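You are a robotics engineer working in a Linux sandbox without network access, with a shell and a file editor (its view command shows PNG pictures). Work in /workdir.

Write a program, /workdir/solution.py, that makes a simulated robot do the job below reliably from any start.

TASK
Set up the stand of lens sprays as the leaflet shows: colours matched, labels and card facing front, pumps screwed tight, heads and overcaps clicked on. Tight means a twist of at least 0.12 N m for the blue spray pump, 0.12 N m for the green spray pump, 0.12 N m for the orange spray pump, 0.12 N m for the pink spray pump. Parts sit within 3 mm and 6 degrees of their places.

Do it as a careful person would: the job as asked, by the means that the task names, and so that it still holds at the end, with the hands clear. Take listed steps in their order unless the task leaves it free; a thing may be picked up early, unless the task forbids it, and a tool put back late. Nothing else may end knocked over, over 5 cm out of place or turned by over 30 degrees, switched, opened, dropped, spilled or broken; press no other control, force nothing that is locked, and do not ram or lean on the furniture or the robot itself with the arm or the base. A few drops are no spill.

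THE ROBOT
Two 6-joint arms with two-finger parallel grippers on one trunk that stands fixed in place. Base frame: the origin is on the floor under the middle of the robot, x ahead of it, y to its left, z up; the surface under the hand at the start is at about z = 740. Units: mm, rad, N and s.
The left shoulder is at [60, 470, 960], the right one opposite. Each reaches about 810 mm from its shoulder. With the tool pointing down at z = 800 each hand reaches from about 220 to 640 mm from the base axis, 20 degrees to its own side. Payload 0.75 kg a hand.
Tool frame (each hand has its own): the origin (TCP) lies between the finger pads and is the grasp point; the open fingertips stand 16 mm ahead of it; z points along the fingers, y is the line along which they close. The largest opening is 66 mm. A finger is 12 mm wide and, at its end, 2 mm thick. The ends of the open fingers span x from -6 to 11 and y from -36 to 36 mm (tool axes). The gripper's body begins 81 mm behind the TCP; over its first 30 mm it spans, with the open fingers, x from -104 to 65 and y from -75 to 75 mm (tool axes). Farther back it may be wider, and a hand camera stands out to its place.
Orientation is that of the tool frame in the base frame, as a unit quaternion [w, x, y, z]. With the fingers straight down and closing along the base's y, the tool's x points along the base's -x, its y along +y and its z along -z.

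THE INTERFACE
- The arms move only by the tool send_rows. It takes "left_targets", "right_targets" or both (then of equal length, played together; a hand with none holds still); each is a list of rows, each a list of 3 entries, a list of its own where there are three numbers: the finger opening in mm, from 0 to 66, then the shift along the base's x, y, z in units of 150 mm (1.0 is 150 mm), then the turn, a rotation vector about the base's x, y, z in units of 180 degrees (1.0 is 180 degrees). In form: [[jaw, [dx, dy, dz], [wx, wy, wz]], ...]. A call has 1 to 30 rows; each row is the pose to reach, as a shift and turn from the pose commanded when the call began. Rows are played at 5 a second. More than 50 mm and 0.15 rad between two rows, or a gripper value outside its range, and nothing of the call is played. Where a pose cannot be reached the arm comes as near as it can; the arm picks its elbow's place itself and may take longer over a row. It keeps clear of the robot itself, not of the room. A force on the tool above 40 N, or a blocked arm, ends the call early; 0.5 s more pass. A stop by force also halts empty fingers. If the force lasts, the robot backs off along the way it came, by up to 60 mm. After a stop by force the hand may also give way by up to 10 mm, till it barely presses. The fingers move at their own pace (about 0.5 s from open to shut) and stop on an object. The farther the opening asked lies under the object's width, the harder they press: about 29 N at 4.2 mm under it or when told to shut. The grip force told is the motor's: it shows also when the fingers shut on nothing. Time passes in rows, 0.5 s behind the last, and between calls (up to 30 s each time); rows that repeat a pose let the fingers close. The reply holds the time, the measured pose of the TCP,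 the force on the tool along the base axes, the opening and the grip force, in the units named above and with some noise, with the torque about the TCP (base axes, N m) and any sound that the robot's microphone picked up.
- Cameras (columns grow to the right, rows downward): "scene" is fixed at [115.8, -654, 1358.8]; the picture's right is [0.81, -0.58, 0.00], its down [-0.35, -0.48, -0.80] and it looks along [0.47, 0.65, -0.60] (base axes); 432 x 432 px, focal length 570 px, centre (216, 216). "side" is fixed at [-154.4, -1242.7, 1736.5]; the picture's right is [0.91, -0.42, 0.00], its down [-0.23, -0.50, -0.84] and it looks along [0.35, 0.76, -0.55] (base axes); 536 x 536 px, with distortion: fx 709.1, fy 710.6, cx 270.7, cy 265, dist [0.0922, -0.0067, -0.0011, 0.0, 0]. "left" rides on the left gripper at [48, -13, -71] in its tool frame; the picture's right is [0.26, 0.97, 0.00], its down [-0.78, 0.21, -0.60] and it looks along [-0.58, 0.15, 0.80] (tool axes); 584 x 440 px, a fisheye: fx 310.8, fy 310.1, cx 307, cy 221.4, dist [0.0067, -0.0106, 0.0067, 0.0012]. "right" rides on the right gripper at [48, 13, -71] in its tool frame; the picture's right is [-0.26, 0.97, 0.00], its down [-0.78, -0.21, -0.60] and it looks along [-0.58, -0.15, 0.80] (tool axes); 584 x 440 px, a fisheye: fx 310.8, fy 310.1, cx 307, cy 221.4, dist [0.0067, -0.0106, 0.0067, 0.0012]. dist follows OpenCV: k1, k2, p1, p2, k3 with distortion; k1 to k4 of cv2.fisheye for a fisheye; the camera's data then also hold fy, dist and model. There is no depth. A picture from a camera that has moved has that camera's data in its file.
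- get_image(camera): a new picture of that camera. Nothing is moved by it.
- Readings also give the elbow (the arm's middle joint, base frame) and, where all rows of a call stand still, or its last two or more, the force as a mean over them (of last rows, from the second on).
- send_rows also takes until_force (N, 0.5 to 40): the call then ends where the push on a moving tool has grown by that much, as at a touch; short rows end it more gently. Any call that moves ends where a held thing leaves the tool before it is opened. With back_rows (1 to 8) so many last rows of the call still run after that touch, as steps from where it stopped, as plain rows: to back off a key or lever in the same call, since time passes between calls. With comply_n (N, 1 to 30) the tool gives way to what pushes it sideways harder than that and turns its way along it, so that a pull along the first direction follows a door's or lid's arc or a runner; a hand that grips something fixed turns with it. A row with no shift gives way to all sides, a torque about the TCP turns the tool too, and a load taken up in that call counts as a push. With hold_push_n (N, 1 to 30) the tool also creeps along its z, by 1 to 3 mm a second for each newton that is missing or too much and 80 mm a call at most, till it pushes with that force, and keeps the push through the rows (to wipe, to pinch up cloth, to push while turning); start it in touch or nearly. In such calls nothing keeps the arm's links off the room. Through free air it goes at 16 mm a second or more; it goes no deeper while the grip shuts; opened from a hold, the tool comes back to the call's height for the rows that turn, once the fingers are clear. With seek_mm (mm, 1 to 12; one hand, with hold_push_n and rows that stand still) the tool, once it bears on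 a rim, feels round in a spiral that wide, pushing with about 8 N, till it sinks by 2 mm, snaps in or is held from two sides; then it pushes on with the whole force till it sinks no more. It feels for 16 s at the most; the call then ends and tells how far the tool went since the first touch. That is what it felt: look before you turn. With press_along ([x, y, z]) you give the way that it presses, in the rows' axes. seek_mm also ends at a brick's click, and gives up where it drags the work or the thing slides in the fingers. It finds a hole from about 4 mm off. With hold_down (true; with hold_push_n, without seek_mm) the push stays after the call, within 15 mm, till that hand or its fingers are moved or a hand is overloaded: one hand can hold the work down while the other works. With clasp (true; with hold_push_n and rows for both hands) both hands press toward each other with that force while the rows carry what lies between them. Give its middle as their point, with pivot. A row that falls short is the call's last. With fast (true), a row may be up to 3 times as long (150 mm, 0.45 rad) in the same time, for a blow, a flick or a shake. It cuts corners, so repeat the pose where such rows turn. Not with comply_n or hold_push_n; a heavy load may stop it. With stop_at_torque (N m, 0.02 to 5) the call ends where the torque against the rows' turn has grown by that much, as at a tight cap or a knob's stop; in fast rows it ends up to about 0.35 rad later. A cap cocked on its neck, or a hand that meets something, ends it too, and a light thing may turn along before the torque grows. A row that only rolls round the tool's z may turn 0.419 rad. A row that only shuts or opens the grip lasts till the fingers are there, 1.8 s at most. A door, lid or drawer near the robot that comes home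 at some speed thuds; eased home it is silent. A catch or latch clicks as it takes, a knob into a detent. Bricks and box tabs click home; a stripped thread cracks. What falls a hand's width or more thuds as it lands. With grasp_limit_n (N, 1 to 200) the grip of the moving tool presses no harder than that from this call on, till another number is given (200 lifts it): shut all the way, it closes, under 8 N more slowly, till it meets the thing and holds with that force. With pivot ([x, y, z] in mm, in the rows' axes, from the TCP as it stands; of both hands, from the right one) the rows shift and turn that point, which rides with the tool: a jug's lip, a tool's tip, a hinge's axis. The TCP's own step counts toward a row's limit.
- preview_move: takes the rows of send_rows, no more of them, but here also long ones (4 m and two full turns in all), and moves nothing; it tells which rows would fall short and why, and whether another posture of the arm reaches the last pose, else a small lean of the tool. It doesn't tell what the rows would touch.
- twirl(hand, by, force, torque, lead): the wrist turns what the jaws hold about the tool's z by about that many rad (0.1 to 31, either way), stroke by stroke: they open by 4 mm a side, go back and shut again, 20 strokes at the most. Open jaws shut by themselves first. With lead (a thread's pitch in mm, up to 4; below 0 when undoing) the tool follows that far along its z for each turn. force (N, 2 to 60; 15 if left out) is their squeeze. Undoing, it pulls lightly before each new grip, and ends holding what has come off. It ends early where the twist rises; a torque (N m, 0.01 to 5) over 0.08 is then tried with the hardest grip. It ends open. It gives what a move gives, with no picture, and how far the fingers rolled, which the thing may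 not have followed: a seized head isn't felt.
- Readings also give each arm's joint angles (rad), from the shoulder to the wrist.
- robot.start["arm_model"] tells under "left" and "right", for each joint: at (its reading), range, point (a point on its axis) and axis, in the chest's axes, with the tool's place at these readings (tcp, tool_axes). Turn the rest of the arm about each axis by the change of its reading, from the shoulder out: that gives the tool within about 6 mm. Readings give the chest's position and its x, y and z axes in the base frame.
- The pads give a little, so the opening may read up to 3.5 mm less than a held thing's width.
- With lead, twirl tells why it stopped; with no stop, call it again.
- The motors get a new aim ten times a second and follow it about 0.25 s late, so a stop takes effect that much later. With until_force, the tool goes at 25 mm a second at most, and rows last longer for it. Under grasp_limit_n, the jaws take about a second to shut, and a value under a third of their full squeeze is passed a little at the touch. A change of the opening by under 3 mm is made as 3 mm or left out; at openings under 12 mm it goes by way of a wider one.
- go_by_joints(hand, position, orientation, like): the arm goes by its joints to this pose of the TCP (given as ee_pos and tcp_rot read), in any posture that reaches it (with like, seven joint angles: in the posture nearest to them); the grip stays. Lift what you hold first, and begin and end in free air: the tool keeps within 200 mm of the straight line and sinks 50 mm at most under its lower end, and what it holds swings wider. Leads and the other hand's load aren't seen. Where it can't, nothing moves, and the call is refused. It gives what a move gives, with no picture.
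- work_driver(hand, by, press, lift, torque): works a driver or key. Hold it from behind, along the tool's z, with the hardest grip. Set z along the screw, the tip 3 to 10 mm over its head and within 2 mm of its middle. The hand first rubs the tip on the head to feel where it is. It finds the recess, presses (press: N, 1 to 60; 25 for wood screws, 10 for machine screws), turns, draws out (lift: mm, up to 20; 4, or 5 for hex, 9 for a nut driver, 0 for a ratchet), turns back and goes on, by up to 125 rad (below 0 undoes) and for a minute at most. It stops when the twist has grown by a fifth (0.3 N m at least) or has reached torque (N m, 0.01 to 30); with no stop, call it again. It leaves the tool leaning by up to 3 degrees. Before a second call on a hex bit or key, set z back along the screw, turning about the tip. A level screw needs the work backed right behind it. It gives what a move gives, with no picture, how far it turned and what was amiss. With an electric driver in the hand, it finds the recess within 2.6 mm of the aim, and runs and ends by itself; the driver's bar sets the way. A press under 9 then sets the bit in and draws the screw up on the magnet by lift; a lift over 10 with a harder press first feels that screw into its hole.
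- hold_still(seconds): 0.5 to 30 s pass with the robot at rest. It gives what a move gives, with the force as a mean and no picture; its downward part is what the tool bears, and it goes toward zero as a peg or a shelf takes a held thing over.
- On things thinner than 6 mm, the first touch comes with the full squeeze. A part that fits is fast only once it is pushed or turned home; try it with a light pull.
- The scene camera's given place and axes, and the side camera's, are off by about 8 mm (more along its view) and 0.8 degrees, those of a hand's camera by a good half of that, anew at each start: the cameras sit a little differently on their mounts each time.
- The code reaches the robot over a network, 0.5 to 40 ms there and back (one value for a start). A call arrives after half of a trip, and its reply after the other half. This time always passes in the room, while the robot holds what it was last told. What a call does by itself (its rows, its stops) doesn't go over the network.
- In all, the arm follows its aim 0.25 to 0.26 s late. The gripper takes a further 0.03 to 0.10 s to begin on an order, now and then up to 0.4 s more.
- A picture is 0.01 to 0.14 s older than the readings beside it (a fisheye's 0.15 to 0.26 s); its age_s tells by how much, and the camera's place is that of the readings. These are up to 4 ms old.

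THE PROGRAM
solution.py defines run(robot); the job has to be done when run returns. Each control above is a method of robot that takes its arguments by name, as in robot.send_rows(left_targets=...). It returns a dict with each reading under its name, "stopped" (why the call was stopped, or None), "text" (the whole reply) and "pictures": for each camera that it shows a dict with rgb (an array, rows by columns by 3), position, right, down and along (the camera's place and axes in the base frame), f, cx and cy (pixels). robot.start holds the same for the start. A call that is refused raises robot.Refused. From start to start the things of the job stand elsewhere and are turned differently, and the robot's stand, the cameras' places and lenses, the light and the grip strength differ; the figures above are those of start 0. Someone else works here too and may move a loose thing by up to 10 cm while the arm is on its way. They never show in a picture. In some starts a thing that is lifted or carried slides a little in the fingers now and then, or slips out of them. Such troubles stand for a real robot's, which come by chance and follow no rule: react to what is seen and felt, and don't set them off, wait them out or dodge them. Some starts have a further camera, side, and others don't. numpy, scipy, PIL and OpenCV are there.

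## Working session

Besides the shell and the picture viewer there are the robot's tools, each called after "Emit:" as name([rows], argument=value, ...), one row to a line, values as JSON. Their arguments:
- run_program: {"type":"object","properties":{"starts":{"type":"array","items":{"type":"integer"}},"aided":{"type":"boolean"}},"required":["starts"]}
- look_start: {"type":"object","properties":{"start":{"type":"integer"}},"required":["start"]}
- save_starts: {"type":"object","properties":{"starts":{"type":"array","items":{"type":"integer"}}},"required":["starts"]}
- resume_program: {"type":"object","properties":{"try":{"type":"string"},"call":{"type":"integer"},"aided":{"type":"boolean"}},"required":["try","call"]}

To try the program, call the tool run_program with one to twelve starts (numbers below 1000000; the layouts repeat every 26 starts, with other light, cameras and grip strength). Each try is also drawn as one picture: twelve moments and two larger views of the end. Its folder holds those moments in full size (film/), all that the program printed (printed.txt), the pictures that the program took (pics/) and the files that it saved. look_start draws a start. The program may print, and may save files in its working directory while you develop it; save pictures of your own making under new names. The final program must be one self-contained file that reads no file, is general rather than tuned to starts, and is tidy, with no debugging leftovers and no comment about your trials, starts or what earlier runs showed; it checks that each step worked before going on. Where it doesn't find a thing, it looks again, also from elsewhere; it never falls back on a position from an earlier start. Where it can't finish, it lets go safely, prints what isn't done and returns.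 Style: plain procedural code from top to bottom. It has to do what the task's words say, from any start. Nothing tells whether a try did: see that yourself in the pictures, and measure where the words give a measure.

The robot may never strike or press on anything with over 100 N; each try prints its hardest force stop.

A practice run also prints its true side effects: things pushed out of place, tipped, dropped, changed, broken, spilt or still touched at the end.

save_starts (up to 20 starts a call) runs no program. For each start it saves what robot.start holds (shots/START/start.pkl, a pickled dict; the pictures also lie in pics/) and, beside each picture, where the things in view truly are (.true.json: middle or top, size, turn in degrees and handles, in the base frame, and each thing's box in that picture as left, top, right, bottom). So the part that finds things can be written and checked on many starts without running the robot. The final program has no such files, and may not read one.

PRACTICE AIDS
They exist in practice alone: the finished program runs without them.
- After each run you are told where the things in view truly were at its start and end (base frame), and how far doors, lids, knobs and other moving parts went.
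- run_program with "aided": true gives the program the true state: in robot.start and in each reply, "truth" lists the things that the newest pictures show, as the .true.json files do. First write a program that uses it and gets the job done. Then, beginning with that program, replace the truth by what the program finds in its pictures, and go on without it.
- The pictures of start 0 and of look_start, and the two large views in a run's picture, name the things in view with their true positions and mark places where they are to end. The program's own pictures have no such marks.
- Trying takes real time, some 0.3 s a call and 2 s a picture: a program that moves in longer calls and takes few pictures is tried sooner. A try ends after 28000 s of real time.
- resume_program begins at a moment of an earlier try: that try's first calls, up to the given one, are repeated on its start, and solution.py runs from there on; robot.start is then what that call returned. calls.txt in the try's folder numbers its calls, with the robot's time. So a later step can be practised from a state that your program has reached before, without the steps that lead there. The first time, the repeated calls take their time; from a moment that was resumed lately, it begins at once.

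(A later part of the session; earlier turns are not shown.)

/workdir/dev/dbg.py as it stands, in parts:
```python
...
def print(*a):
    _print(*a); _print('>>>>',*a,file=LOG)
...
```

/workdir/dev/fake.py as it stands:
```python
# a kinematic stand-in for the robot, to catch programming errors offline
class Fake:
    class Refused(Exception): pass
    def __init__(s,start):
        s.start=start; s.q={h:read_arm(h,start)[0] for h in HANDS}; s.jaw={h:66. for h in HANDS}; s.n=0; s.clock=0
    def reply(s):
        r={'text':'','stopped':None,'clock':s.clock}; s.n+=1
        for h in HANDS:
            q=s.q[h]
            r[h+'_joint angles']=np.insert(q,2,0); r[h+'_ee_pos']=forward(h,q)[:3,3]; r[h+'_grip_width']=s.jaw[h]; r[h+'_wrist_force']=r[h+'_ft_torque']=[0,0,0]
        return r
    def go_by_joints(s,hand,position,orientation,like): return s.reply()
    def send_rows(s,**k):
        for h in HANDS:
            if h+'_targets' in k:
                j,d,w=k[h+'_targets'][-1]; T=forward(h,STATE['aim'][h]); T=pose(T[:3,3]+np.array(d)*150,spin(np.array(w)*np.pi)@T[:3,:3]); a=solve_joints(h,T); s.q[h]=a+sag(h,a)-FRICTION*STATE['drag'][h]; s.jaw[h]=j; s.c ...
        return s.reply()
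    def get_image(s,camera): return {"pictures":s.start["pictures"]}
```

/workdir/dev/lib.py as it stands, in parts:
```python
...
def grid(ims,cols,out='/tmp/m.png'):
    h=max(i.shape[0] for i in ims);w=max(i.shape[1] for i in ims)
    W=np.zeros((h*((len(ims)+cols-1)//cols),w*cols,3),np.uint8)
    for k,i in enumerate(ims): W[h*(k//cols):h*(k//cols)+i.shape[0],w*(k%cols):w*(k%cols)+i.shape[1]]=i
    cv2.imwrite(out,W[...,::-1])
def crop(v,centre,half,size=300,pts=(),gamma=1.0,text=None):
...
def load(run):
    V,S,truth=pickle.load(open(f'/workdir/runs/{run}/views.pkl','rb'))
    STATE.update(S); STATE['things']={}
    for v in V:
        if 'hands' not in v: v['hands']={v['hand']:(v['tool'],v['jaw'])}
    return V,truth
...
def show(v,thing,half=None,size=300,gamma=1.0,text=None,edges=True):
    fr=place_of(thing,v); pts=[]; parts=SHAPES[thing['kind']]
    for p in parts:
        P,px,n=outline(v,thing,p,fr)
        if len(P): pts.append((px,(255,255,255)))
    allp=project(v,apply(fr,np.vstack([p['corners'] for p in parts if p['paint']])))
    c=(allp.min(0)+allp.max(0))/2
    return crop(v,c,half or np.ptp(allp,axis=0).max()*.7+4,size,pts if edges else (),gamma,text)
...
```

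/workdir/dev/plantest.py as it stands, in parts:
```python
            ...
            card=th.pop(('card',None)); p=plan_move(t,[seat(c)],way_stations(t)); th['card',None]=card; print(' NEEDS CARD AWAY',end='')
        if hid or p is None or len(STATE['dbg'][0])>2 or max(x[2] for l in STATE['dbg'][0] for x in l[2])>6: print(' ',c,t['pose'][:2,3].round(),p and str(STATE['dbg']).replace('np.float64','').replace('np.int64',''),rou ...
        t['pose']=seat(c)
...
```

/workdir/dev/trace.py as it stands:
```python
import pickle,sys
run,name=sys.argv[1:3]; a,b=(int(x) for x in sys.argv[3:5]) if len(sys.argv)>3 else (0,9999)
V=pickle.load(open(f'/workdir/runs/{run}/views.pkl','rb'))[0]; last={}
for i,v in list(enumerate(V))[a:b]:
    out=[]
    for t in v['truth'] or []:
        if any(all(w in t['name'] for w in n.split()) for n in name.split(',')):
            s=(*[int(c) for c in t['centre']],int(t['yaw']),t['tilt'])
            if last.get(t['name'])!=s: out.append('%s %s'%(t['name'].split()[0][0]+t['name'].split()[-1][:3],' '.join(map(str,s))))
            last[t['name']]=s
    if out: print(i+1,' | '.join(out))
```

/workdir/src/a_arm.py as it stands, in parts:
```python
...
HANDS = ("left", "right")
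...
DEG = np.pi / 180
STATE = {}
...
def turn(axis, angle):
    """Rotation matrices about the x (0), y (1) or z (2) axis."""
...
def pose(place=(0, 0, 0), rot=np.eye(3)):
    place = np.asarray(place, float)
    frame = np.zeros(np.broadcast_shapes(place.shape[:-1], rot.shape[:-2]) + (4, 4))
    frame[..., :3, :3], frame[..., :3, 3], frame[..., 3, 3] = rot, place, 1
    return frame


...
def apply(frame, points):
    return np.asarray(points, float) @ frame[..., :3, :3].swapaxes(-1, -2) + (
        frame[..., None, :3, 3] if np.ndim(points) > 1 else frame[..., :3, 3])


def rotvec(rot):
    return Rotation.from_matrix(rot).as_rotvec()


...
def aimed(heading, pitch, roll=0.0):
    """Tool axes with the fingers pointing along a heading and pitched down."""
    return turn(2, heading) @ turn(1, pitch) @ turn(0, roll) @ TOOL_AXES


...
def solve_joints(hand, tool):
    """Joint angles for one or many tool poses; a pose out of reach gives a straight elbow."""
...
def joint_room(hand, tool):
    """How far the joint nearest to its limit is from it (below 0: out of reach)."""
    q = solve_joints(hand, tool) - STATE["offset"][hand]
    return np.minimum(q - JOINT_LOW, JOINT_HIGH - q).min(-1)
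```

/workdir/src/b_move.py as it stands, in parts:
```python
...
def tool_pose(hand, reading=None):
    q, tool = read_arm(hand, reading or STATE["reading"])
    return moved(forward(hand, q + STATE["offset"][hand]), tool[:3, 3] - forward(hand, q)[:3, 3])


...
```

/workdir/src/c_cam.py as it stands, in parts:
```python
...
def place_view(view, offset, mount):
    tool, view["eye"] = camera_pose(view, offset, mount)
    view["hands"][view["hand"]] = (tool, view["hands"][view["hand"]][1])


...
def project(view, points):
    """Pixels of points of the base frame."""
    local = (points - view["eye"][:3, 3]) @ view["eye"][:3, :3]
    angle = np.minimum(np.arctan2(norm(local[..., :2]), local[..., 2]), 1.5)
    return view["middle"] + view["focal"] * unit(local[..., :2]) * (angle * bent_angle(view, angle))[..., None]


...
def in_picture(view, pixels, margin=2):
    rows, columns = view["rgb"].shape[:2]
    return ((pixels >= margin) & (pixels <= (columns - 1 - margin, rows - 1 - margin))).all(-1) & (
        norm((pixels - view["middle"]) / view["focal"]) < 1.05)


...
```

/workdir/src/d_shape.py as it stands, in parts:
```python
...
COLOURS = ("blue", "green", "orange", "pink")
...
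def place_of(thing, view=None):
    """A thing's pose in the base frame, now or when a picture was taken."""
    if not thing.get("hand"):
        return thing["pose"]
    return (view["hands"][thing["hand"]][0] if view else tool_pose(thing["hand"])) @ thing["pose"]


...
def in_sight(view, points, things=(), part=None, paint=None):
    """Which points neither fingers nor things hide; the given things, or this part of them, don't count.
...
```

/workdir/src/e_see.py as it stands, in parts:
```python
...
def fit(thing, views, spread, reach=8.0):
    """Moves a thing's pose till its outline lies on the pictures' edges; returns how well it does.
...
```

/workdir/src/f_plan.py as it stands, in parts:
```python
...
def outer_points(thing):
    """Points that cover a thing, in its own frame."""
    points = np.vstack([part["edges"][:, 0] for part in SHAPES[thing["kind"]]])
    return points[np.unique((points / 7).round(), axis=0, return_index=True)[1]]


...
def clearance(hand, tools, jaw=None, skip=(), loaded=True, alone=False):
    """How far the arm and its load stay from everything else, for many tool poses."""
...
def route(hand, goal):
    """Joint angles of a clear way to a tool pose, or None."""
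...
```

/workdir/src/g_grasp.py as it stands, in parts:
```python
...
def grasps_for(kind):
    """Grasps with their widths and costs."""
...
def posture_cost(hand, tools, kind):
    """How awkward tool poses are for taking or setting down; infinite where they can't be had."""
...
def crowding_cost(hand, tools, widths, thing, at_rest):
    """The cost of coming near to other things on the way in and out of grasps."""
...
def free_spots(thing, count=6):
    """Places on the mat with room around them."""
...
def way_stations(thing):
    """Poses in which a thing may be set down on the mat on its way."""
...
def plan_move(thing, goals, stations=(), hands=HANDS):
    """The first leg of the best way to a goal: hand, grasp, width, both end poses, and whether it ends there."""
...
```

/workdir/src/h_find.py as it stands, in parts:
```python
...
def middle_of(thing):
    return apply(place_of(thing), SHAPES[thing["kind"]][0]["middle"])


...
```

```bash
cd /workdir; cat >> dev/lib.py <<'E'
def at_mark(run,name):
    n,s=pickle.load(open(f'/workdir/runs/{run}/marks.pkl','rb'))[name]; STATE.update(s); return STATE['things']
def note(*a): print(*a)
def mark(*a): pass
E
cat > /tmp/t.py <<'E'
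exec(open('/workdir/dev/lib.py').read())
for run in ('020_start1','020_start0'):
    th=at_mark(run,'card_right'); card=th['card',None]
    for h in HANDS:
        t=tool_pose(h); print(h,t[:3,3],t[:3,2],clearance(h,t[None]),clearance(h,t[None],alone=True),joint_room(h,t))
    print(place_of(card))
    goal = pose((300, -430, 1010), aimed(0, 75 * DEG)); print(clearance('right',goal[None]), goal@card['pose'])
    print(route('left',pose((300, 430, 1010), aimed(0, 75 * DEG))) is not None)
E
python3 /tmp/t.py; python3 dev/trace.py 020_start0 "card,green bottle" 50 90; tail -30 runs/020_start1/log.txt | cut -c1-150
```

```text
left [ 417.58   29.92 1099.96] [-0.01 -0.77 -0.64] [20.5] [20.5] 0.7570160248870939
right [ 414.51  -60.8  1052.78] [ 0.04  0.48 -0.88] [1.27] [40.] 0.706120102483351
[[  1.     0.03  -0.03 419.86]
 [ -0.03   1.     0.02  -5.71]
 [  0.03  -0.02   1.   893.43]
 [  0.     0.     0.     1.  ]]
[1.53] [[  -0.      0.97    0.26  315.61]
 [  -1.     -0.     -0.   -429.3 ]
 [  -0.     -0.26    0.97  842.03]
 [   0.      0.      0.      1.  ]]
True
left [ 418.17   32.49 1095.39] [-0.   -0.86 -0.5 ] [4.94] [4.94] 0.7337241734867341
right [ 417.06  -63.33 1056.27] [ 0.01  0.5  -0.87] [-9.36] [40.] 0.6718830372353943
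[[  1.    -0.    -0.01 417.93]
 [  0.     1.     0.    -4.27]
 [  0.01  -0.     1.   897.38]
 [  0.     0.     0.     1.  ]]
[0.05] [[  -0.      0.97    0.26  316.83]
 [  -1.     -0.     -0.   -429.3 ]
 [  -0.     -0.26    0.97  841.33]
 [   0.      0.      0.      1.  ]]
True
51 gbot 710 153 757 -60 90 | hcar 639 180 835 -90 3
58 hcar 423 -1 981 -90 1
61 hcar 334 -428 916 -179 24
66 hcar 426 -11 962 -90 10
69 hcar 643 172 890 -90 9
70 hcar 644 172 890 -90 9
71 hcar 640 172 873 -90 8
72 hcar 637 177 869 -91 8
73 hcar 640 177 869 -90 8
74 hcar 641 177 869 -90 8
75 hcar 644 178 873 -90 8
76 hcar 644 178 871 -90 8
77 hcar 642 178 862 -90 8
78 hcar 641 178 862 -90 8
79 hcar 641 177 859 -90 8
80 hcar 641 175 861 -90 8
81 hcar 641 174 859 -90 8
  76   corner [ 0.86  1.65 18.1 ] [-0.07  0.09 -0.03]
  77 held fit card 0.54 0.46 [-0.31  1.15 -1.46] [-0.03 -0.1   0.09]
  77   corner [ 1.96 -0.19 20.11] [-0.25 -0.32 -0.26]
  78 held fit card 0.54 0.46 [-3.23  0.5  -1.06] [-0.07 -0.31  0.27]
  78   corner [ 1.83 -0.32 17.89] [-0.29 -0.14 -0.07]
  79 held fit card 0.55 0.47 [ 2.31 -1.55  1.56] [ 0.04  0.36 -0.46]
  79   corner [ 0.54  0.4  13.2 ] [0.08 0.1  0.14]
  80 held fit card 0.56 0.48 [0.22 0.66 0.31] [-0.19 -0.01  0.18]
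  80   corner [ 0.3  -2.59 14.21] [-0.5  -0.22 -0.09]
  81 held fit card 0.56 0.48 [-1.34  0.15 -0.43] [-0.1  -0.14  0.02]
  81   corner [ 0.45 -1.57 11.03] [-0.53 -0.28 -0.1 ]
  82 held fit card 0.57 0.48 [ 0.78 -0.76  0.47] [ 0.07  0.09 -0.06]
  82   corner [ 0.85 -0.63  7.82] [-0.29 -0.33 -0.06]
  83 held fit card 0.57 0.49 [ 0.25 -0.04  0.24] [-0.02  0.01 -0.01]
  83   corner [ 0.85 -0.61  7.46] [-0.28 -0.33 -0.03]
  84 held fit card 0.58 0.5 [-0.11 -1.05 -0.12] [ 0.39  0.07 -0.03]
  84   corner [ 0.77 -0.58  4.85] [ 0.25  0.1  -0.19]
  85 rest fit card 0.62 [-0.61 -0.82 -5.39] [-0.74 -0.25  0.22]
  85 MISS card [ 1.15 -0.79] [ 4.39 -0.28 -1.52]
  85 MARK returned 347
  86 inspect pink bottle [650.61  90.17 771.97] [-0.47 -0.88  0.  ] 1.0 None ((1.924397460613548), (0.0))
  86 inspect pink bottle [650.61  90.17 771.97] [-0.47 -0.88  0.  ] 1.0 None ((1.924397460613548), (0.0))
  86 inspect pink bottle [650.61  90.17 771.97] [-0.47 -0.88  0.  ] 1.0 None ((1.924397460613548), (0.0))
  86 inspect pink bottle [650.61  90.17 771.97] [-0.47 -0.88  0.  ] 1.0 None ((1.924397460613548), (0.0))
  86 inspect pink bottle [650.61  90.17 771.97] [-0.47 -0.88  0.  ] 1.0 None ((1.924397460613548), (0.0))
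  86 rest fit pink bottle 0.6 [-0.17  0.29  0.07] [ 0.    0.   -1.58]
>>>> pink bottle: no way is found to move the pink bottle
  86 TROUBLE stand_bottle 352
>>>> enough
  86 MARK end 352
```

```bash
cd /workdir; cat > /tmp/t.py <<'E'
exec(open('/workdir/dev/lib.py').read())
th=at_mark('020_start0','brought'); b=th['bottle','green']
print(b['pose'],middle_of(b),b['sure'], th['stand',None]['pose'][:3,3])
kind='bottle'; frame=b['pose']; middle=middle_of(b)
grasps,widths,extra=grasps_for(kind)
for a in (0,-7,7,-14,14,-21,21,28,35):
    st=pose(middle)@pose(rot=turn(2,a*DEG))@pose(-middle)@frame
    tools=st@grasps; c=posture_cost('left',tools,kind); f=np.isfinite(c)
    cc=crowding_cost('left',tools[f],widths[f],b,None if a else True) if f.any() else []
    print(a,f.sum(),[(int(np.arctan2(t[1,2],t[0,2])/DEG),int(np.arcsin(-t[2,2])/DEG),w,round(x,1),round(y,1)) for t,w,x,y in zip(tools[f],widths[f],c[f],cc)][:8])
print(free_spots(b)); print(plan_move(b,way_stations(b)))
E
python3 /tmp/t.py | sed 's/np.float64//g'; cat dev/plantest.py | head -40
```

```text
[[  0.    -0.51   0.86 677.3 ]
 [  0.     0.86   0.51 129.23]
 [ -1.    -0.     0.   760.64]
 [  0.     0.     0.     1.  ]] [703.98 145.02 760.64] False [521.83  16.5  753.1 ]
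0 0 []
-7 0 []
7 0 []
-14 0 []
14 0 []
-21 0 []
21 0 []
28 0 []
35 0 []
[array([376.6 ,  -7.15, 753.1 ]), array([377.3 ,  67.85, 753.1 ]), array([377.99, 142.84, 753.1 ]), array([360.91, -82.01, 753.1 ]), array([393.69, 217.7 , 753.1 ]), array([468.96, 247.  , 753.1 ])]
None
exec(open('/workdir/dev/lib.py').read()); exec(open('/workdir/dev/fake.py').read())
import json
def world(n):
    S=pickle.load(open(f'shots/{n}/start.pkl','rb')); take_over(Fake(S)); tr={}
    for f in glob.glob(f'shots/{n}/pics/*.true.json'):
        for t in json.load(open(f))['things']: tr[t['name']]=t
    STATE['things']=from_truth(tr.values()); return STATE['things']
def seat(col): return STATE['things']['stand',None]['pose']@pose((-14,90-60*COLOURS.index(col),10))
if __name__=='__main__':
  for n in map(int,sys.argv[1:]):
    th=world(n); print('==',n,th['card',None]['pose'][:2,3])
    todo=[c for c in COLOURS if ('bottle',c) in th]; todo.sort(key=lambda c:th['bottle',c]['pose'][0,3]>th['card',None]['pose'][0,3])
    for c in todo:
        t=th['bottle',c]; t0=time.time(); p=plan_move(t,[seat(c)],way_stations(t)); hid=t['pose'][0,3]>th['card',None]['pose'][0,3]
        if p is None and hid:
            card=th.pop(('card',None)); p=plan_move(t,[seat(c)],way_stations(t)); th['card',None]=card; print(' NEEDS CARD AWAY',end='')
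        if hid or p is None or len(STATE['dbg'][0])>2 or max(x[2] for l in STATE['dbg'][0] for x in l[2])>6: print(' ',c,t['pose'][:2,3].round(),p and str(STATE['dbg']).replace('np.float64','').replace('np.int64',''),round(time.time()-t0,1))
        t['pose']=seat(c)
    p=plan_move(th['card',None],[th['stand',None]['pose']@pose((30,0,10))]); print('  card',p and (p['grasp'][:3,3].round(),str(STATE['dbg']).replace('np.float64','').replace('np.int64','')))
```

View /workdir/start0/pics/000_side.png

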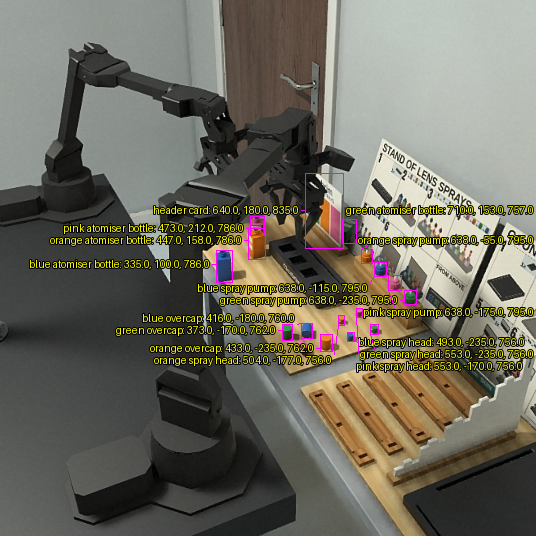

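```bash
cd /workdir; cat > /tmp/t.py <<'E'
exec(open('/workdir/dev/lib.py').read())
th=at_mark('020_start0','brought'); b=th['bottle','green']
kind='bottle'; frame=b['pose']; middle=middle_of(b)
grasps,widths,extra=grasps_for(kind)
for a in (-21,-28,-35,-42):
    st=pose(middle)@pose(rot=turn(2,a*DEG))@pose(-middle)@frame
    tools=st@grasps; c=posture_cost('left',tools,kind); f=np.isfinite(c)
    cc=crowding_cost('left',tools[f],widths[f],b,None if a else True) if f.any() else []
    print(a,f.sum(),[(int(np.arctan2(t[1,2],t[0,2])/DEG),int(np.arcsin(-t[2,2])/DEG),w,t[:3,3].round(),round(x,1),round(y,1)) for t,w,x,y in zip(tools[f],widths[f],c[f],cc)][:8])
print(solve_joints('left',pose((690,137,760),aimed(10*DEG,30*DEG))))
V,_=load('020_start0'); 
ims=[]
for i in (60,61,62,63,64):
    STATE['things']=V[i]['things']; ims.append(crop(V[i],project(V[i],middle),110,330))
grid(ims,3)
E
python3 /tmp/t.py | sed 's/np.float64//g'; python3 - <<'E'
import json,glob
for n in range(26):
    tr={}
    for f in glob.glob(f'/workdir/shots/{n}/pics/*.true.json'):
        for t in json.load(open(f))['things']: tr[t['name']]=t
    C=tr['header card']['centre']
    print(n,[int(c) for c in C[:2]],[(k.split()[0][0]+k.split()[-1][:3],[int(c) for c in t['centre']],int(t['yaw']),t['tilt']) for k,t in tr.items() if 'bottle' in k and (t['centre'][0]>C[0] or t['tilt']>45)], 4-sum('bottle' in k for k in tr))
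E
```

```text
-21 0 []
-28 9 [(2, 29, (33.5), array([673., 143., 772.]), (4.5), (inf)), (2, 34, (33.5), array([674., 143., 773.]), (3.8), (inf)), (2, 39, (33.5), array([675., 143., 774.]), (3.6), (inf)), (2, 44, (33.5), array([676., 143., 775.]), (4.1), (1.5)), (2, 49, (33.5), array([673., 144., 773.]), (7.8), (inf)), (2, 44, (33.5), array([672., 144., 771.]), (6.6), (inf)), (2, 39, (33.5), array([671., 144., 770.]), (6.4), (inf)), (2, 34, (33.5), array([671., 144., 769.]), (6.7), (inf))]
-35 11 [(-4, 29, (33.5), array([673., 147., 772.]), (3.6), (inf)), (-4, 34, (33.5), array([674., 147., 773.]), (2.8), (inf)), (-4, 39, (33.5), array([675., 147., 774.]), (2.4), (inf)), (-4, 44, (33.5), array([676., 146., 775.]), (2.5), (inf)), (-4, 49, (33.5), array([677., 146., 776.]), (3.4), (0.7)), (-4, 54, (33.5), array([675., 148., 774.]), (7.8), (1.0)), (-4, 49, (33.5), array([673., 148., 773.]), (5.9), (inf)), (-4, 44, (33.5), array([672., 148., 771.]), (5.2), (inf))]
-42 18 [(-11, 29, (33.5), array([707., 144., 772.]), (5.2), (inf)), (-11, 34, (33.5), array([708., 144., 773.]), (4.8), (inf)), (-11, 39, (33.5), array([709., 143., 774.]), (5.2), (inf)), (-11, 39, (33.5), array([706., 145., 770.]), (7.7), (inf)), (-11, 34, (33.5), array([705., 146., 769.]), (7.5), (inf)), (-11, 29, (33.5), array([704., 146., 767.]), (8.1), (inf)), (-11, 29, (33.5), array([673., 150., 772.]), (4.0), (inf)), (-11, 34, (33.5), array([674., 150., 773.]), (3.6), (inf))]
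[ 0.67  1.35  0.59 -1.19  0.77  1.57]
0 [640, 180] [('gbot', [710, 153, 757], -60, 90)] 0
1 [590, 130] [('pbot', [642, 106, 777], 152, 0)] 0
2 [590, 180] [] 0
3 [590, 130] [('pbot', [641, 158, 777], 77, 0)] 0
4 [590, 230] [] 0
5 [590, 130] [] 0
6 [690, 130] [] 0
7 [640, 180] [('gbot', [707, 187, 777], 95, 0)] 0
8 [590, 180] [] 0
9 [590, 180] [] 0
10 [590, 130] [] 0
11 [590, 230] [('pbot', [683, 174, 777], 164, 0)] 0
12 [640, 80] [] 0
13 [590, 230] [] 0
14 [690, 130] [] 0
15 [690, 80] [] 0
16 [590, 230] [] 0
17 [590, 230] [] 0
18 [640, 130] [('gbot', [719, 165, 757], 8, 90)] 0
19 [690, 130] [] 0
20 [640, 230] [('gbot', [727, 229, 777], -177, 0)] 0
21 [590, 80] [('gbot', [668, 86, 777], 44, 0)] 0
22 [590, 180] [('obot', [675, 150, 777], -92, 0)] 0
23 [590, 130] [('pbot', [670, 170, 777], 49, 0)] 0
24 [640, 180] [] 0
25 [640, 80] [] 0
```

View /tmp/m.png

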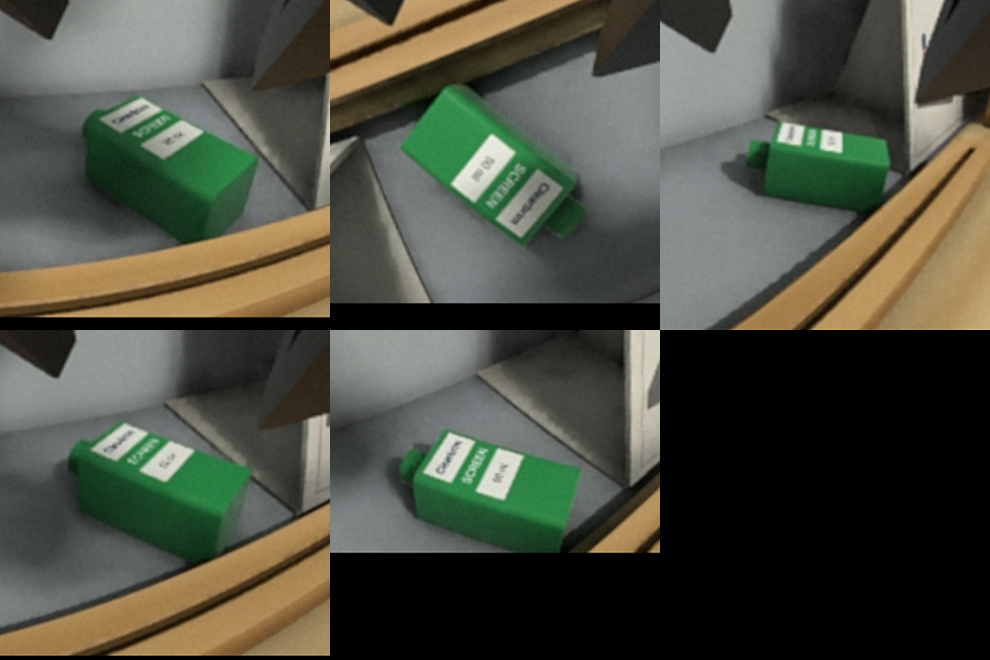

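```bash
cd /workdir; python3 - <<'E'
import pickle
S=pickle.load(open('shots/0/start.pkl','rb'))
for j in S['arm_model']['left']['joints'] if 'joints' in S['arm_model']['left'] else S['arm_model']['left'].items(): print(j)
E
cat > /tmp/t.py <<'E'
exec(open('/workdir/dev/lib.py').read())
th=at_mark('020_start0','brought')
for P in ((675,140,772),(705,145,772),(719,195,772),(719,165,772)):
  print(P)
  for p in (30,40,50,60,70):
    hs=np.arange(-90,61,5); T=pose(P,aimed(hs*DEG,p*DEG)); q=solve_joints('left',T)
    a=hs[(q[:,2]>0.44)&(q[:,1]<1.2)]; b=hs[(q[:,2]>0.36)]
    print('  pitch',p,'now',(a.min(),a.max()) if len(a) else None,'reach',(b.min(),b.max(),q[q[:,2]>.36,1].max().round(2)) if len(b) else None)
E
python3 /tmp/t.py | sed 's/np.float64//g;s/np.int64//g'
```

```text
('at', [0.9266, 0.38746, 0.0, 1.26571, 0.00227, 1.50657, 0.92206])
('range', [[-3.05433, 3.05433], [-1.81514, 1.22173], [0.0, 0.0], [0.03491, 3.10669], [-3.05433, 3.05433], [-1.8326, 2.19911], [-3.05433, 3.05433]])
('point', [[60.0, 470.0, -48.0], [60.0, 470.0, 0.0], [60.0, 470.0, 0.0], [161.2, 335.3, 255.3], [280.9, 175.9, 238.8], [340.7, 96.2, 230.6], [339.4, 97.6, 125.9]])
('axis', [[0.0, 0.0, -1.0], [0.7996, 0.6006, 0.0], [0.0, 0.0, 0.0], [0.7996, 0.6006, 0.0], [-0.5985, 0.7969, 0.0823], [0.7995, 0.6007, -0.0023], [0.0128, -0.0132, 0.9998]])
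('slides', [False, False, False, False, False, False, False])
('tcp', [338.3, 98.9, 30.9])
('tool_axes', [[-0.9999, 0.0035, 0.012], [0.0037, 0.9999, 0.0131], [-0.012, 0.0132, -0.9998]])
(675, 140, 772)
  pitch 30 now ((-60), (5)) reach ((-75), (20), (1.43))
  pitch 40 now ((-60), (5)) reach ((-70), (15), (1.32))
  pitch 50 now ((-55), (-5)) reach ((-65), (10), (1.34))
  pitch 60 now None reach ((-45), (-15), (1.31))
  pitch 70 now None reach None
(705, 145, 772)
  pitch 30 now ((-45), (-5)) reach ((-65), (10), (1.42))
  pitch 40 now ((-45), (-10)) reach ((-60), (5), (1.38))
  pitch 50 now None reach ((-45), (-10), (1.33))
  pitch 60 now None reach None
  pitch 70 now None reach None
(719, 195, 772)
  pitch 30 now ((-45), (0)) reach ((-60), (15), (1.32))
  pitch 40 now ((-45), (0)) reach ((-60), (15), (1.38))
  pitch 50 now ((-30), (-15)) reach ((-45), (0), (1.28))
  pitch 60 now None reach None
  pitch 70 now None reach None
(719, 165, 772)
  pitch 30 now ((-40), (-10)) reach ((-60), (10), (1.38))
  pitch 40 now ((-35), (-15)) reach ((-55), (5), (1.36))
  pitch 50 now None reach ((-35), (-15), (1.31))
  pitch 60 now None reach None
  pitch 70 now None reach None
```

```bash
cd /workdir; for s in 2 4 6; do echo start $s; grep -E "ARC|STROKE" runs/020_start$s/log.txt | awk '/ARC/{print} /STROKE/{if ($5>0.05 || $4>14) print}' | cut -c1-110; done; tail -32 runs/020_start2/printed.txt | cut -c1-200 | head -5; ls runs/020_start2
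```

```text
start 2
  64 ARC left 13 40.0 65.0
  77 STROKE 3.33 14.0 0.16 [0.19 0.21 0.16 0.22 0.16 0.1 ] 61.71
  78 STROKE 3.67 18.9 0.22 [0.28 0.28 0.16 0.28 0.22 0.24] 61.49
  79 STROKE 4.0 18.9 0.22 [0.19 0.26 0.18 0.26 0.18 0.26] 61.7
  91 ARC left 13 10.0 65.0
 104 STROKE 3.33 14.0 0.16 [0.22 0.22 0.11 0.19 0.19 0.17] 60.82
 105 STROKE 3.67 14.0 0.17 [0.17 0.14 0.13 0.14 0.24 0.16] 60.33
 115 ARC right 13 110.0 55.0
 120 STROKE 0.67 14.0 0.06 [-0.04  0.02  0.08  0.05  0.1   0.  ] 66.64
 126 STROKE 2.67 14.0 0.06 [0.01 0.02 0.05 0.02 0.11 0.05] 62.78
 127 STROKE 3.0 14.0 0.07 [0.02 0.   0.01 0.09 0.01 0.16] 61.79
 128 STROKE 3.33 14.0 0.16 [0.21 0.18 0.14 0.22 0.22 0.05] 61.14
 129 STROKE 3.67 18.9 0.24 [0.28 0.19 0.24 0.22 0.3  0.2 ] 60.6
 130 STROKE 4.0 18.9 0.25 [0.3  0.24 0.22 0.23 0.32 0.23] 61.06
 142 ARC right 13 100.0 65.0
 155 STROKE 3.33 14.0 0.17 [0.17 0.18 0.2  0.15 0.13 0.2 ] 61.08
 156 STROKE 3.67 14.0 0.15 [0.14 0.16 0.12 0.18 0.1  0.18] 60.71
 157 STROKE 4.0 18.9 0.2 [0.25 0.26 0.14 0.2  0.17 0.3 ] 60.48
 158 STROKE 4.33 18.9 0.2 [0.24 0.21 0.15 0.19 0.23 0.25] 60.94
start 4
  70 ARC left 13 80.0 65.0
  82 STROKE 3.0 14.0 0.07 [0.1  0.05 0.04 0.12 0.   0.11] 64.47
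  83 STROKE 3.33 14.0 0.17 [0.25 0.2  0.19 0.2  0.15 0.14] 63.42
start 6
  96 ARC left 7 -10.0 55.0
 118 STROKE 3.17 14.0 0.17 [0.16 0.11 0.21 0.08 0.17 0.21] 61.58
 119 STROKE 3.33 14.0 0.19 [0.24 0.15 0.25 0.13 0.17 0.2 ] 61.22
 131 ARC right 7 70.0 45.0
 153 STROKE 3.17 14.0 0.18 [0.09 0.17 0.1  0.22 0.14 0.24] 61.87
 154 STROKE 3.33 14.0 0.18 [0.21 0.16 0.23 0.15 0.08 0.25] 61.82
 164 ARC right 10 80.0 55.0
 169 STROKE 0.5 14.0 0.07 [0.03 0.01 0.08 0.06 0.09 0.04] 67.24
 172 STROKE 1.25 14.0 0.06 [0.01 0.05 0.07 0.06 0.06 0.07] 65.79
 175 STROKE 2.0 14.0 0.06 [-0.1   0.01  0.05  0.06  0.07  0.06] 64.75
 177 STROKE 2.5 14.0 0.06 [0.05 0.03 0.05 0.04 0.1  0.04] 63.0
 178 STROKE 2.75 14.0 0.08 [0.02 0.02 0.11 0.09 0.06 0.06] 62.33
 179 STROKE 3.0 18.9 0.06 [0.03 0.04 0.05 0.05 0.07 0.07] 61.8
 180 STROKE 3.25 18.9 0.3 [0.2  0.25 0.34 0.28 0.27 0.29] 61.76
 181 STROKE 3.5 18.9 0.28 [0.2  0.25 0.32 0.26 0.24 0.29] 62.13
 191 ARC right 13 90.0 55.0
 204 STROKE 3.33 14.0 0.18 [0.14 0.24 0.14 0.12 0.18 0.28] 61.82
 205 STROKE 3.67 14.0 0.18 [0.27 0.26 0.2  0.12 0.16 0.25] 61.45
blue head: it does not sit right on its pump
blue head: the blue pump is not where it was
blue head: the blue head is not where it was
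green head: it does not sit right on its pump
enough
calls.txt
film
film.png
log.txt
marks.pkl
pics
printed.txt
solution.py
texts.pkl
views.pkl
```

```bash
cd /workdir; grep -n -E "MARK|>>>>|PLAN" runs/020_start5/log.txt | cut -c1-200 | tail -14; grep -v "   lift" runs/020_start5/log.txt | tail -32 | cut -c1-170
```

```text
22:  30 MARK bottle_green 88
23:  30 PLAN green bottle ([('left', (33.5), [([-2.0, 55.0], '', 0.1), ([-90.0, 55.0], '', 0.0)])], (0))
42:  38 MARK bottle_orange 131
43:  38 PLAN orange bottle ([('left', (16.5), [([47.0, 55.0], '', 3.9), ([-61.0, 55.0], '', 2.6)])], (0))
83:>>>> orange bottle: the orange bottle does not go into its place
90:  52 PLAN orange bottle ([('right', (33.5), [([123.0, 60.0], '', 0.0), ([89.0, 60.0], '', 0.0)])], (0))
110:  60 MARK bottle_pink 339
116:  64 PLAN pink bottle ([('right', (33.5), [([113.0, 70.0], '', 0.7), ([-91.0, 70.0], '', 1.9)])], (0))
138:  71 MARK pump_blue 395
139:>>>> blue pump: no way is found to move the blue pump
144:>>>> blue pump: no way is found to move the blue pump
149:>>>> blue pump: no way is found to move the blue pump
151:>>>> enough
152:  75 MARK end 407
  62 inspect pink bottle [328.74  60.41 784.04] [ 0.57  0.82 -0.  ] 1.0 [-0.82  0.57  0.  ] ((0.07402491306548135), (0.0))
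  63 inspect pink bottle [333.59  63.25 782.33] [-0.37  0.93 -0.  ] 1.0 [ 0.37 -0.93  0.  ] ((0.0), (0.0))
  64 inspect pink bottle [333.96  63.37 782.24] [-0.92 -0.4  -0.  ] 1.0 None ((0.0), (-1.0729485031471664))
  64 rest fit pink bottle 0.53 [ 0.    0.02 -0.05] [ 0.   -0.   -0.19]
  64 PLAN pink bottle ([('right', (33.5), [([113.0, 70.0], '', 0.7), ([-91.0, 70.0], '', 1.9)])], (0))
  65 rest fit pink bottle 0.48 [0.32 1.05 0.78] [ 0.   -0.    0.61]
  66 rest fit pink bottle 0.48 [-0.36 -0.59 -0.8 ] [ 0.   -0.   -0.45]
  67 rest fit pink bottle 0.5 [-0.01 -0.22  0.88] [ 0.   -0.   -0.65]
  67 width 33.3 17.7
  68 held fit pink bottle 0.67 0.54 [-0.5  -0.21 -0.78] [ 0.75 -0.3  -0.05]
  69 held fit pink bottle 0.64 0.51 [-1.16  0.5   2.36] [-0.77 -1.89  0.29]
  70 held fit pink bottle 0.68 0.54 [0.48 0.21 0.02] [0.05 0.1  0.19]
  70 rest fit stand 0.6 [1.57 1.94 0.1 ] [-0.    0.   -0.08]
  70   down pink bottle [ 1.38  1.41 -1.99] [4.2, 3.5, 10.1]
  71 rest fit stand 0.63 [0.62 1.46 1.11] [-0.   -0.   -0.31]
  71 rest fit pink bottle 0.65 [-0.41  0.48  1.74] [ 0.   -0.   -0.29]
  71 MISS pink bottle [ 0.99  0.33 -1.45] 0.02
  71 MARK pump_blue 395
>>>> blue pump: no way is found to move the blue pump
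  71 TROUBLE fit_pump 395
  72 inspect blue pump [ 595.82 -169.77  818.24] [1. 0. 0.] 1.0 None [array([1.  , 0.37, 0.87, 0.39, 0.63]), array([1.  , 0.37, 0.87, 0.39, 0.41])]
  73 inspect blue pump [ 595.44 -170.01  817.12] [1. 0. 0.] 1.0 None [array([0.98, 0.37, 0.85, 0.41, 0.59]), array([0.7 , 0.19, 0.69, 0.32, 0.36])]
  73 rest fit blue pump 0.61 [ 0.14  0.04 -0.22] [-0. -0. -0.]
>>>> blue pump: no way is found to move the blue pump
  73 TROUBLE fit_pump 403
  74 inspect blue pump [ 591.36 -173.35  817.98] [ 1. -0.  0.] 1.0 None [array([0.93, 0.36, 0.74, 0.27, 0.5 ]), array([0.92, 0.36, 0.74, 0.3 , 0.57])]
  75 inspect blue pump [ 595.4  -169.62  817.43] [ 1. -0. -0.] 1.0 None [array([0.74, 0.25, 0.75, 0.44, 0.47]), array([0.69, 0.23, 0.59, 0.22, 0.25])]
  75 rest fit blue pump 0.37 [ 0.1   0.   -0.05] [-0. -0. -0.]
>>>> blue pump: no way is found to move the blue pump
  75 TROUBLE fit_pump 407
>>>> enough
  75 MARK end 407
```

```bash
cd /workdir; cat > /tmp/t.py <<'E'
exec(open('/workdir/dev/lib.py').read())
V,truth=load('020_start5')
th=at_mark('020_start5','pump_blue')
print(th['stand',None]['pose'][:3,3])
for c in COLOURS: print(c,th['pump',c]['pose'][:3,3],th['pump',c]['pose'][2,2],th['pump',c]['sure'],[t['centre'] for t in truth if t['name']==c+' spray pump'])
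print([ (t['name'],t['centre']) for t in truth if 'stand' in t['name'] or 'card' in t['name']])
ims=[]
for i in (71,72,73,74):
    STATE['things']=V[i]['things']; ims.append(show(V[i],dict(th['pump','blue'],pose=pose((595.4,-170,810))),60,300))
grid(ims,4)
E
python3 /tmp/t.py | sed 's/np.float64//g;s/np.int64//g'
```

```text
[483.62 -32.6  755.97]
blue [ 595.64 -169.91  809.57] 1.0 True [[588.0, -165.0, 795.0]]
green [ 594.8  -290.11  809.6 ] 1.0 True [[588.0, -285.0, 795.0]]
orange [ 596.19 -109.9   809.65] 1.0 True [[588.0, -105.0, 795.0]]
pink [ 595.28 -229.94  809.64] 1.0 True [[588.0, -225.0, 795.0]]
[('header card', [590.0, 130.0, 835.0])]
```

View /tmp/m.png

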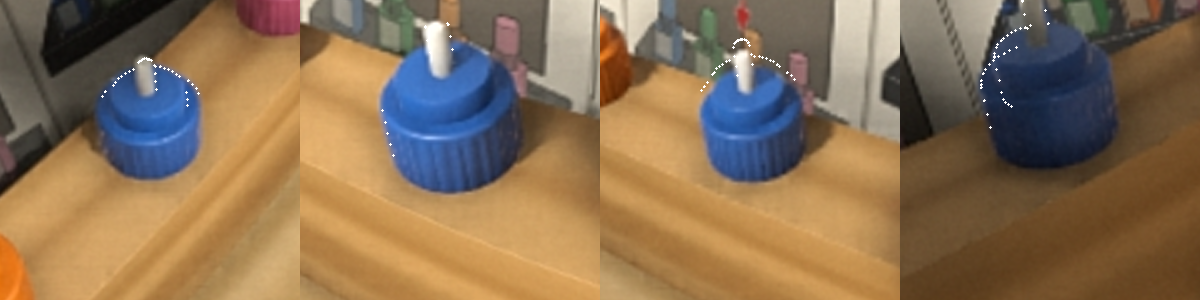

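```bash
cd /workdir; cat > /tmp/t.py <<'E'
exec(open('/workdir/dev/lib.py').read())
for s in (0,1,2,4,5,6):
    V,truth=load(f'020_start{s}')
    C=np.array([t['centre'] for t in truth if 'card' in t['name']][0]); S=np.r_[C[:2]+(-117,-160),749]
    print('start',s,S,{h:(STATE['offset'][h]/DEG).round(1) for h in HANDS})
    E={h:[] for h in HANDS}
    for i,v in enumerate(V[:70]):
        STATE['things']=v['things'] if v['things'] else V[30]['things']
        st=STATE['things']['stand',None]; old=st['pose']
        if i<22: place_view(v,STATE['offset'][v['hand']],STATE['mount'][v['hand']])
        pts=apply(old,outer_points(st)); 
        if (in_picture(v,project(v,pts))&in_sight(v,pts,[st])).mean()<0.45: continue
        q=fit(st,[v],[4,4,4,0.01,0.01,0.02],10)
        if q>0.45: E[v['hand']].append(np.r_[i,st['pose'][:3,3]-S,rotvec(st['pose'][:3,:3])/DEG])
        st['pose']=old
    for h in HANDS:
        e=np.array(E[h]); 
        for nm,m in (('survey',e[:,0]<22),('later',e[:,0]>=22)):
            if m.any(): print('  ',h,nm,m.sum(),e[m,1:].mean(0).round(1),e[m,1:].std(0).round(1))
E
python3 /tmp/t.py | sed 's/np.float64//g;s/np.int64//g'
```

```text
start 0 [523.  20. 749.] {'left': array([ 2.8,  0.3, -0.6, -6. , -0.4,  1.4]), 'right': array([-0.9, -0.7,  0.6,  1.4,  1.1, -2.5])}
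   left survey 7 [-2.3 -2.6  5.1 -0.1  0.2 -0.6] [1.6 1.2 0.9 0.2 0.2 0.3]
   left later 13 [-3.3 -2.5  5.3 -0.2  0.3 -0.6] [1.5 1.1 0.9 0.3 0.3 0.2]
   right survey 5 [-2.5 -2.5  4.3 -0.   0.  -0.5] [0.4 0.7 0.9 0.1 0.1 0.1]
   right later 5 [-1.6 -3.5  3.9  0.1  0.  -0.3] [0.8 0.5 0.3 0.1 0.2 0.2]
start 1 [473. -30. 749.] {'left': array([ 2.6,  0.5, -0.5, -4. , -3.8, -7.9]), 'right': array([-1.3, -0.1,  0.1,  0.4,  2. , -0.7])}
   left survey 7 [ 2.1 -7.3  3.  -0.1  0.1 -1.3] [0.6 0.3 0.9 0.2 0.2 0.2]
   left later 4 [ 4.3 -8.3  5.1 -0.2  0.1 -1.4] [1.7 1.9 0.8 0.1 0.1 0.2]
   right survey 6 [ 2.7 -7.5  1.7  0.  -0.1 -1.3] [0.5 0.6 0.8 0.3 0.2 0.2]
   right later 9 [ 2.  -7.4  2.9 -0.1  0.1 -1.3] [0.9 1.  0.4 0.1 0.1 0.2]
start 2 [473.  20. 749.] {'left': array([ 1.2,  0.2, -0.2, -3.7, -0.1,  1.2]), 'right': array([-0. , -0.1, -0.1,  0.4, -0.6, -1.4])}
   left survey 6 [ 2.5  2.1  2.7 -0.1 -0.   0.2] [0.8 1.1 0.8 0.1 0.2 0.1]
   left later 13 [ 2.2  2.3  3.3 -0.  -0.2  0. ] [0.9 0.8 0.8 0.1 0.2 0.2]
   right survey 4 [ 1.8  1.8  2.9 -0.1 -0.2  0.1] [0.3 0.7 0.7 0.1 0.1 0.1]
start 4 [473.  70. 749.] {'left': array([ 1.1,  0.2, -0.1, -1.7,  1.1, -1.1]), 'right': array([-1.6,  0. ,  0.1,  3.5,  3.8, -0.6])}
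   left survey 7 [-8.3 -3.6  1.3 -0.2  0.1 -0.8] [1.  0.6 0.6 0.1 0.2 0.1]
   left later 14 [-8.1 -3.5  2.2 -0.1  0.2 -0.9] [2.1 0.7 0.8 0.1 0.3 0.2]
   right survey 3 [-7.6 -2.1  0.9 -0.1  0.  -1. ] [0.9 0.8 0.4 0.1 0.3 0.1]
start 5 [473. -30. 749.] {'left': array([-0.8, -0.5, -0.2,  3.2, -2.3, -4.4]), 'right': array([-0.8, -0.3, -0.2,  0.4, -0.5, -1.6])}
   left survey 6 [ 9.1 -4.   5.1  0.  -0.4 -0.3] [0.2 0.3 0.6 0.2 0.3 0.1]
   left later 7 [ 8.8 -3.8  5.   0.1 -0.4 -0.3] [0.7 0.4 0.6 0.2 0.3 0.1]
   right survey 6 [ 9.  -4.1  5.  -0.  -0.3 -0.5] [0.3 0.7 0.5 0.2 0.3 0.1]
   right later 3 [ 8.6 -5.9  5.5 -0.2 -0.3 -0.7] [0.2 0.2 0.4 0.  0.  0.1]
start 6 [573. -30. 749.] {'left': array([ 0.2, -0.5, -0.4,  2. , -1.5, -0.5]), 'right': array([-1.7, -0.6,  0.2,  1.9,  1.5, -1.5])}
   left survey 6 [ 4.2 -7.9  6.3 -0.  -0.1 -0.9] [0.9 0.5 1.  0.3 0.2 0.5]
   left later 8 [ 4.2 -7.4  7.4  0.2 -0.2 -0.5] [0.8 0.8 0.8 0.1 0.2 0.2]
   right survey 8 [ 3.8 -7.   6.3  0.1  0.  -1. ] [0.8 0.7 0.7 0.1 0.2 0.1]
   right later 13 [ 4.1 -5.3  7.1  0.1 -0.2 -1. ] [0.7 0.6 0.9 0.1 0.2 0.1]
```

```bash
cd /workdir; sed -n 400,404p runs/020_start2/calls.txt | cut -c1-400; python3 - <<'E'
import pickle
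T=pickle.load(open('runs/020_start2/texts.pkl','rb')); print(T[401])
E
```

```text
400 530.4 s send_rows
401 531.2 s send_rows
402 531.9 s send_rows
403 532.6 s send_rows
404 533.3 s send_rows
('send_rows', "clock: 531.9\nleft_ee_pos: [457.2, 112.2, 845.5]\nleft_tcp_rot: [0.173, -0.345, 0.92, 0.074]\nleft_wrist_force: [-3.6, 6.6, 0.2]\nleft_ft_torque: [-0.26, -0.16, -0.04]\nleft_grip_width: 36.2\nleft_gripper_force: 0.0\nleft_joint angles: [0.871, 0.773, 0.0, 1.143, -0.394, 1.272, 1.716]\nleft_elbow: [222.0, 276.9, 1133.1]\nright_ee_pos: [297.8, -431.3, 1011.2]\nright_tcp_rot: [0.131, 0.009, 0.991, 0.0]\nright_wrist_force: [5.3, 2.7, 0.7]\nright_ft_torque: [-0.04, -0.23, -0.02]\nright_grip_width: 36.2\nright_gripper_force: 0.0\nright_joint angles: [0.209, -0.553, 0.0, 2.265, -0.063, 1.175, 0.244]\nright_elbow: [-44.0, -492.0, 1247.1]\nleft joints allow a turn about the tool's z of: [4.712, -1.222]\nchest position: [0.0, 0.1, 959.7]\nchest axes: [[1.0, 0.0, 0.0], [0.0, 1.0, 0.0], [0.0, 0.0, 1.0]]")
```

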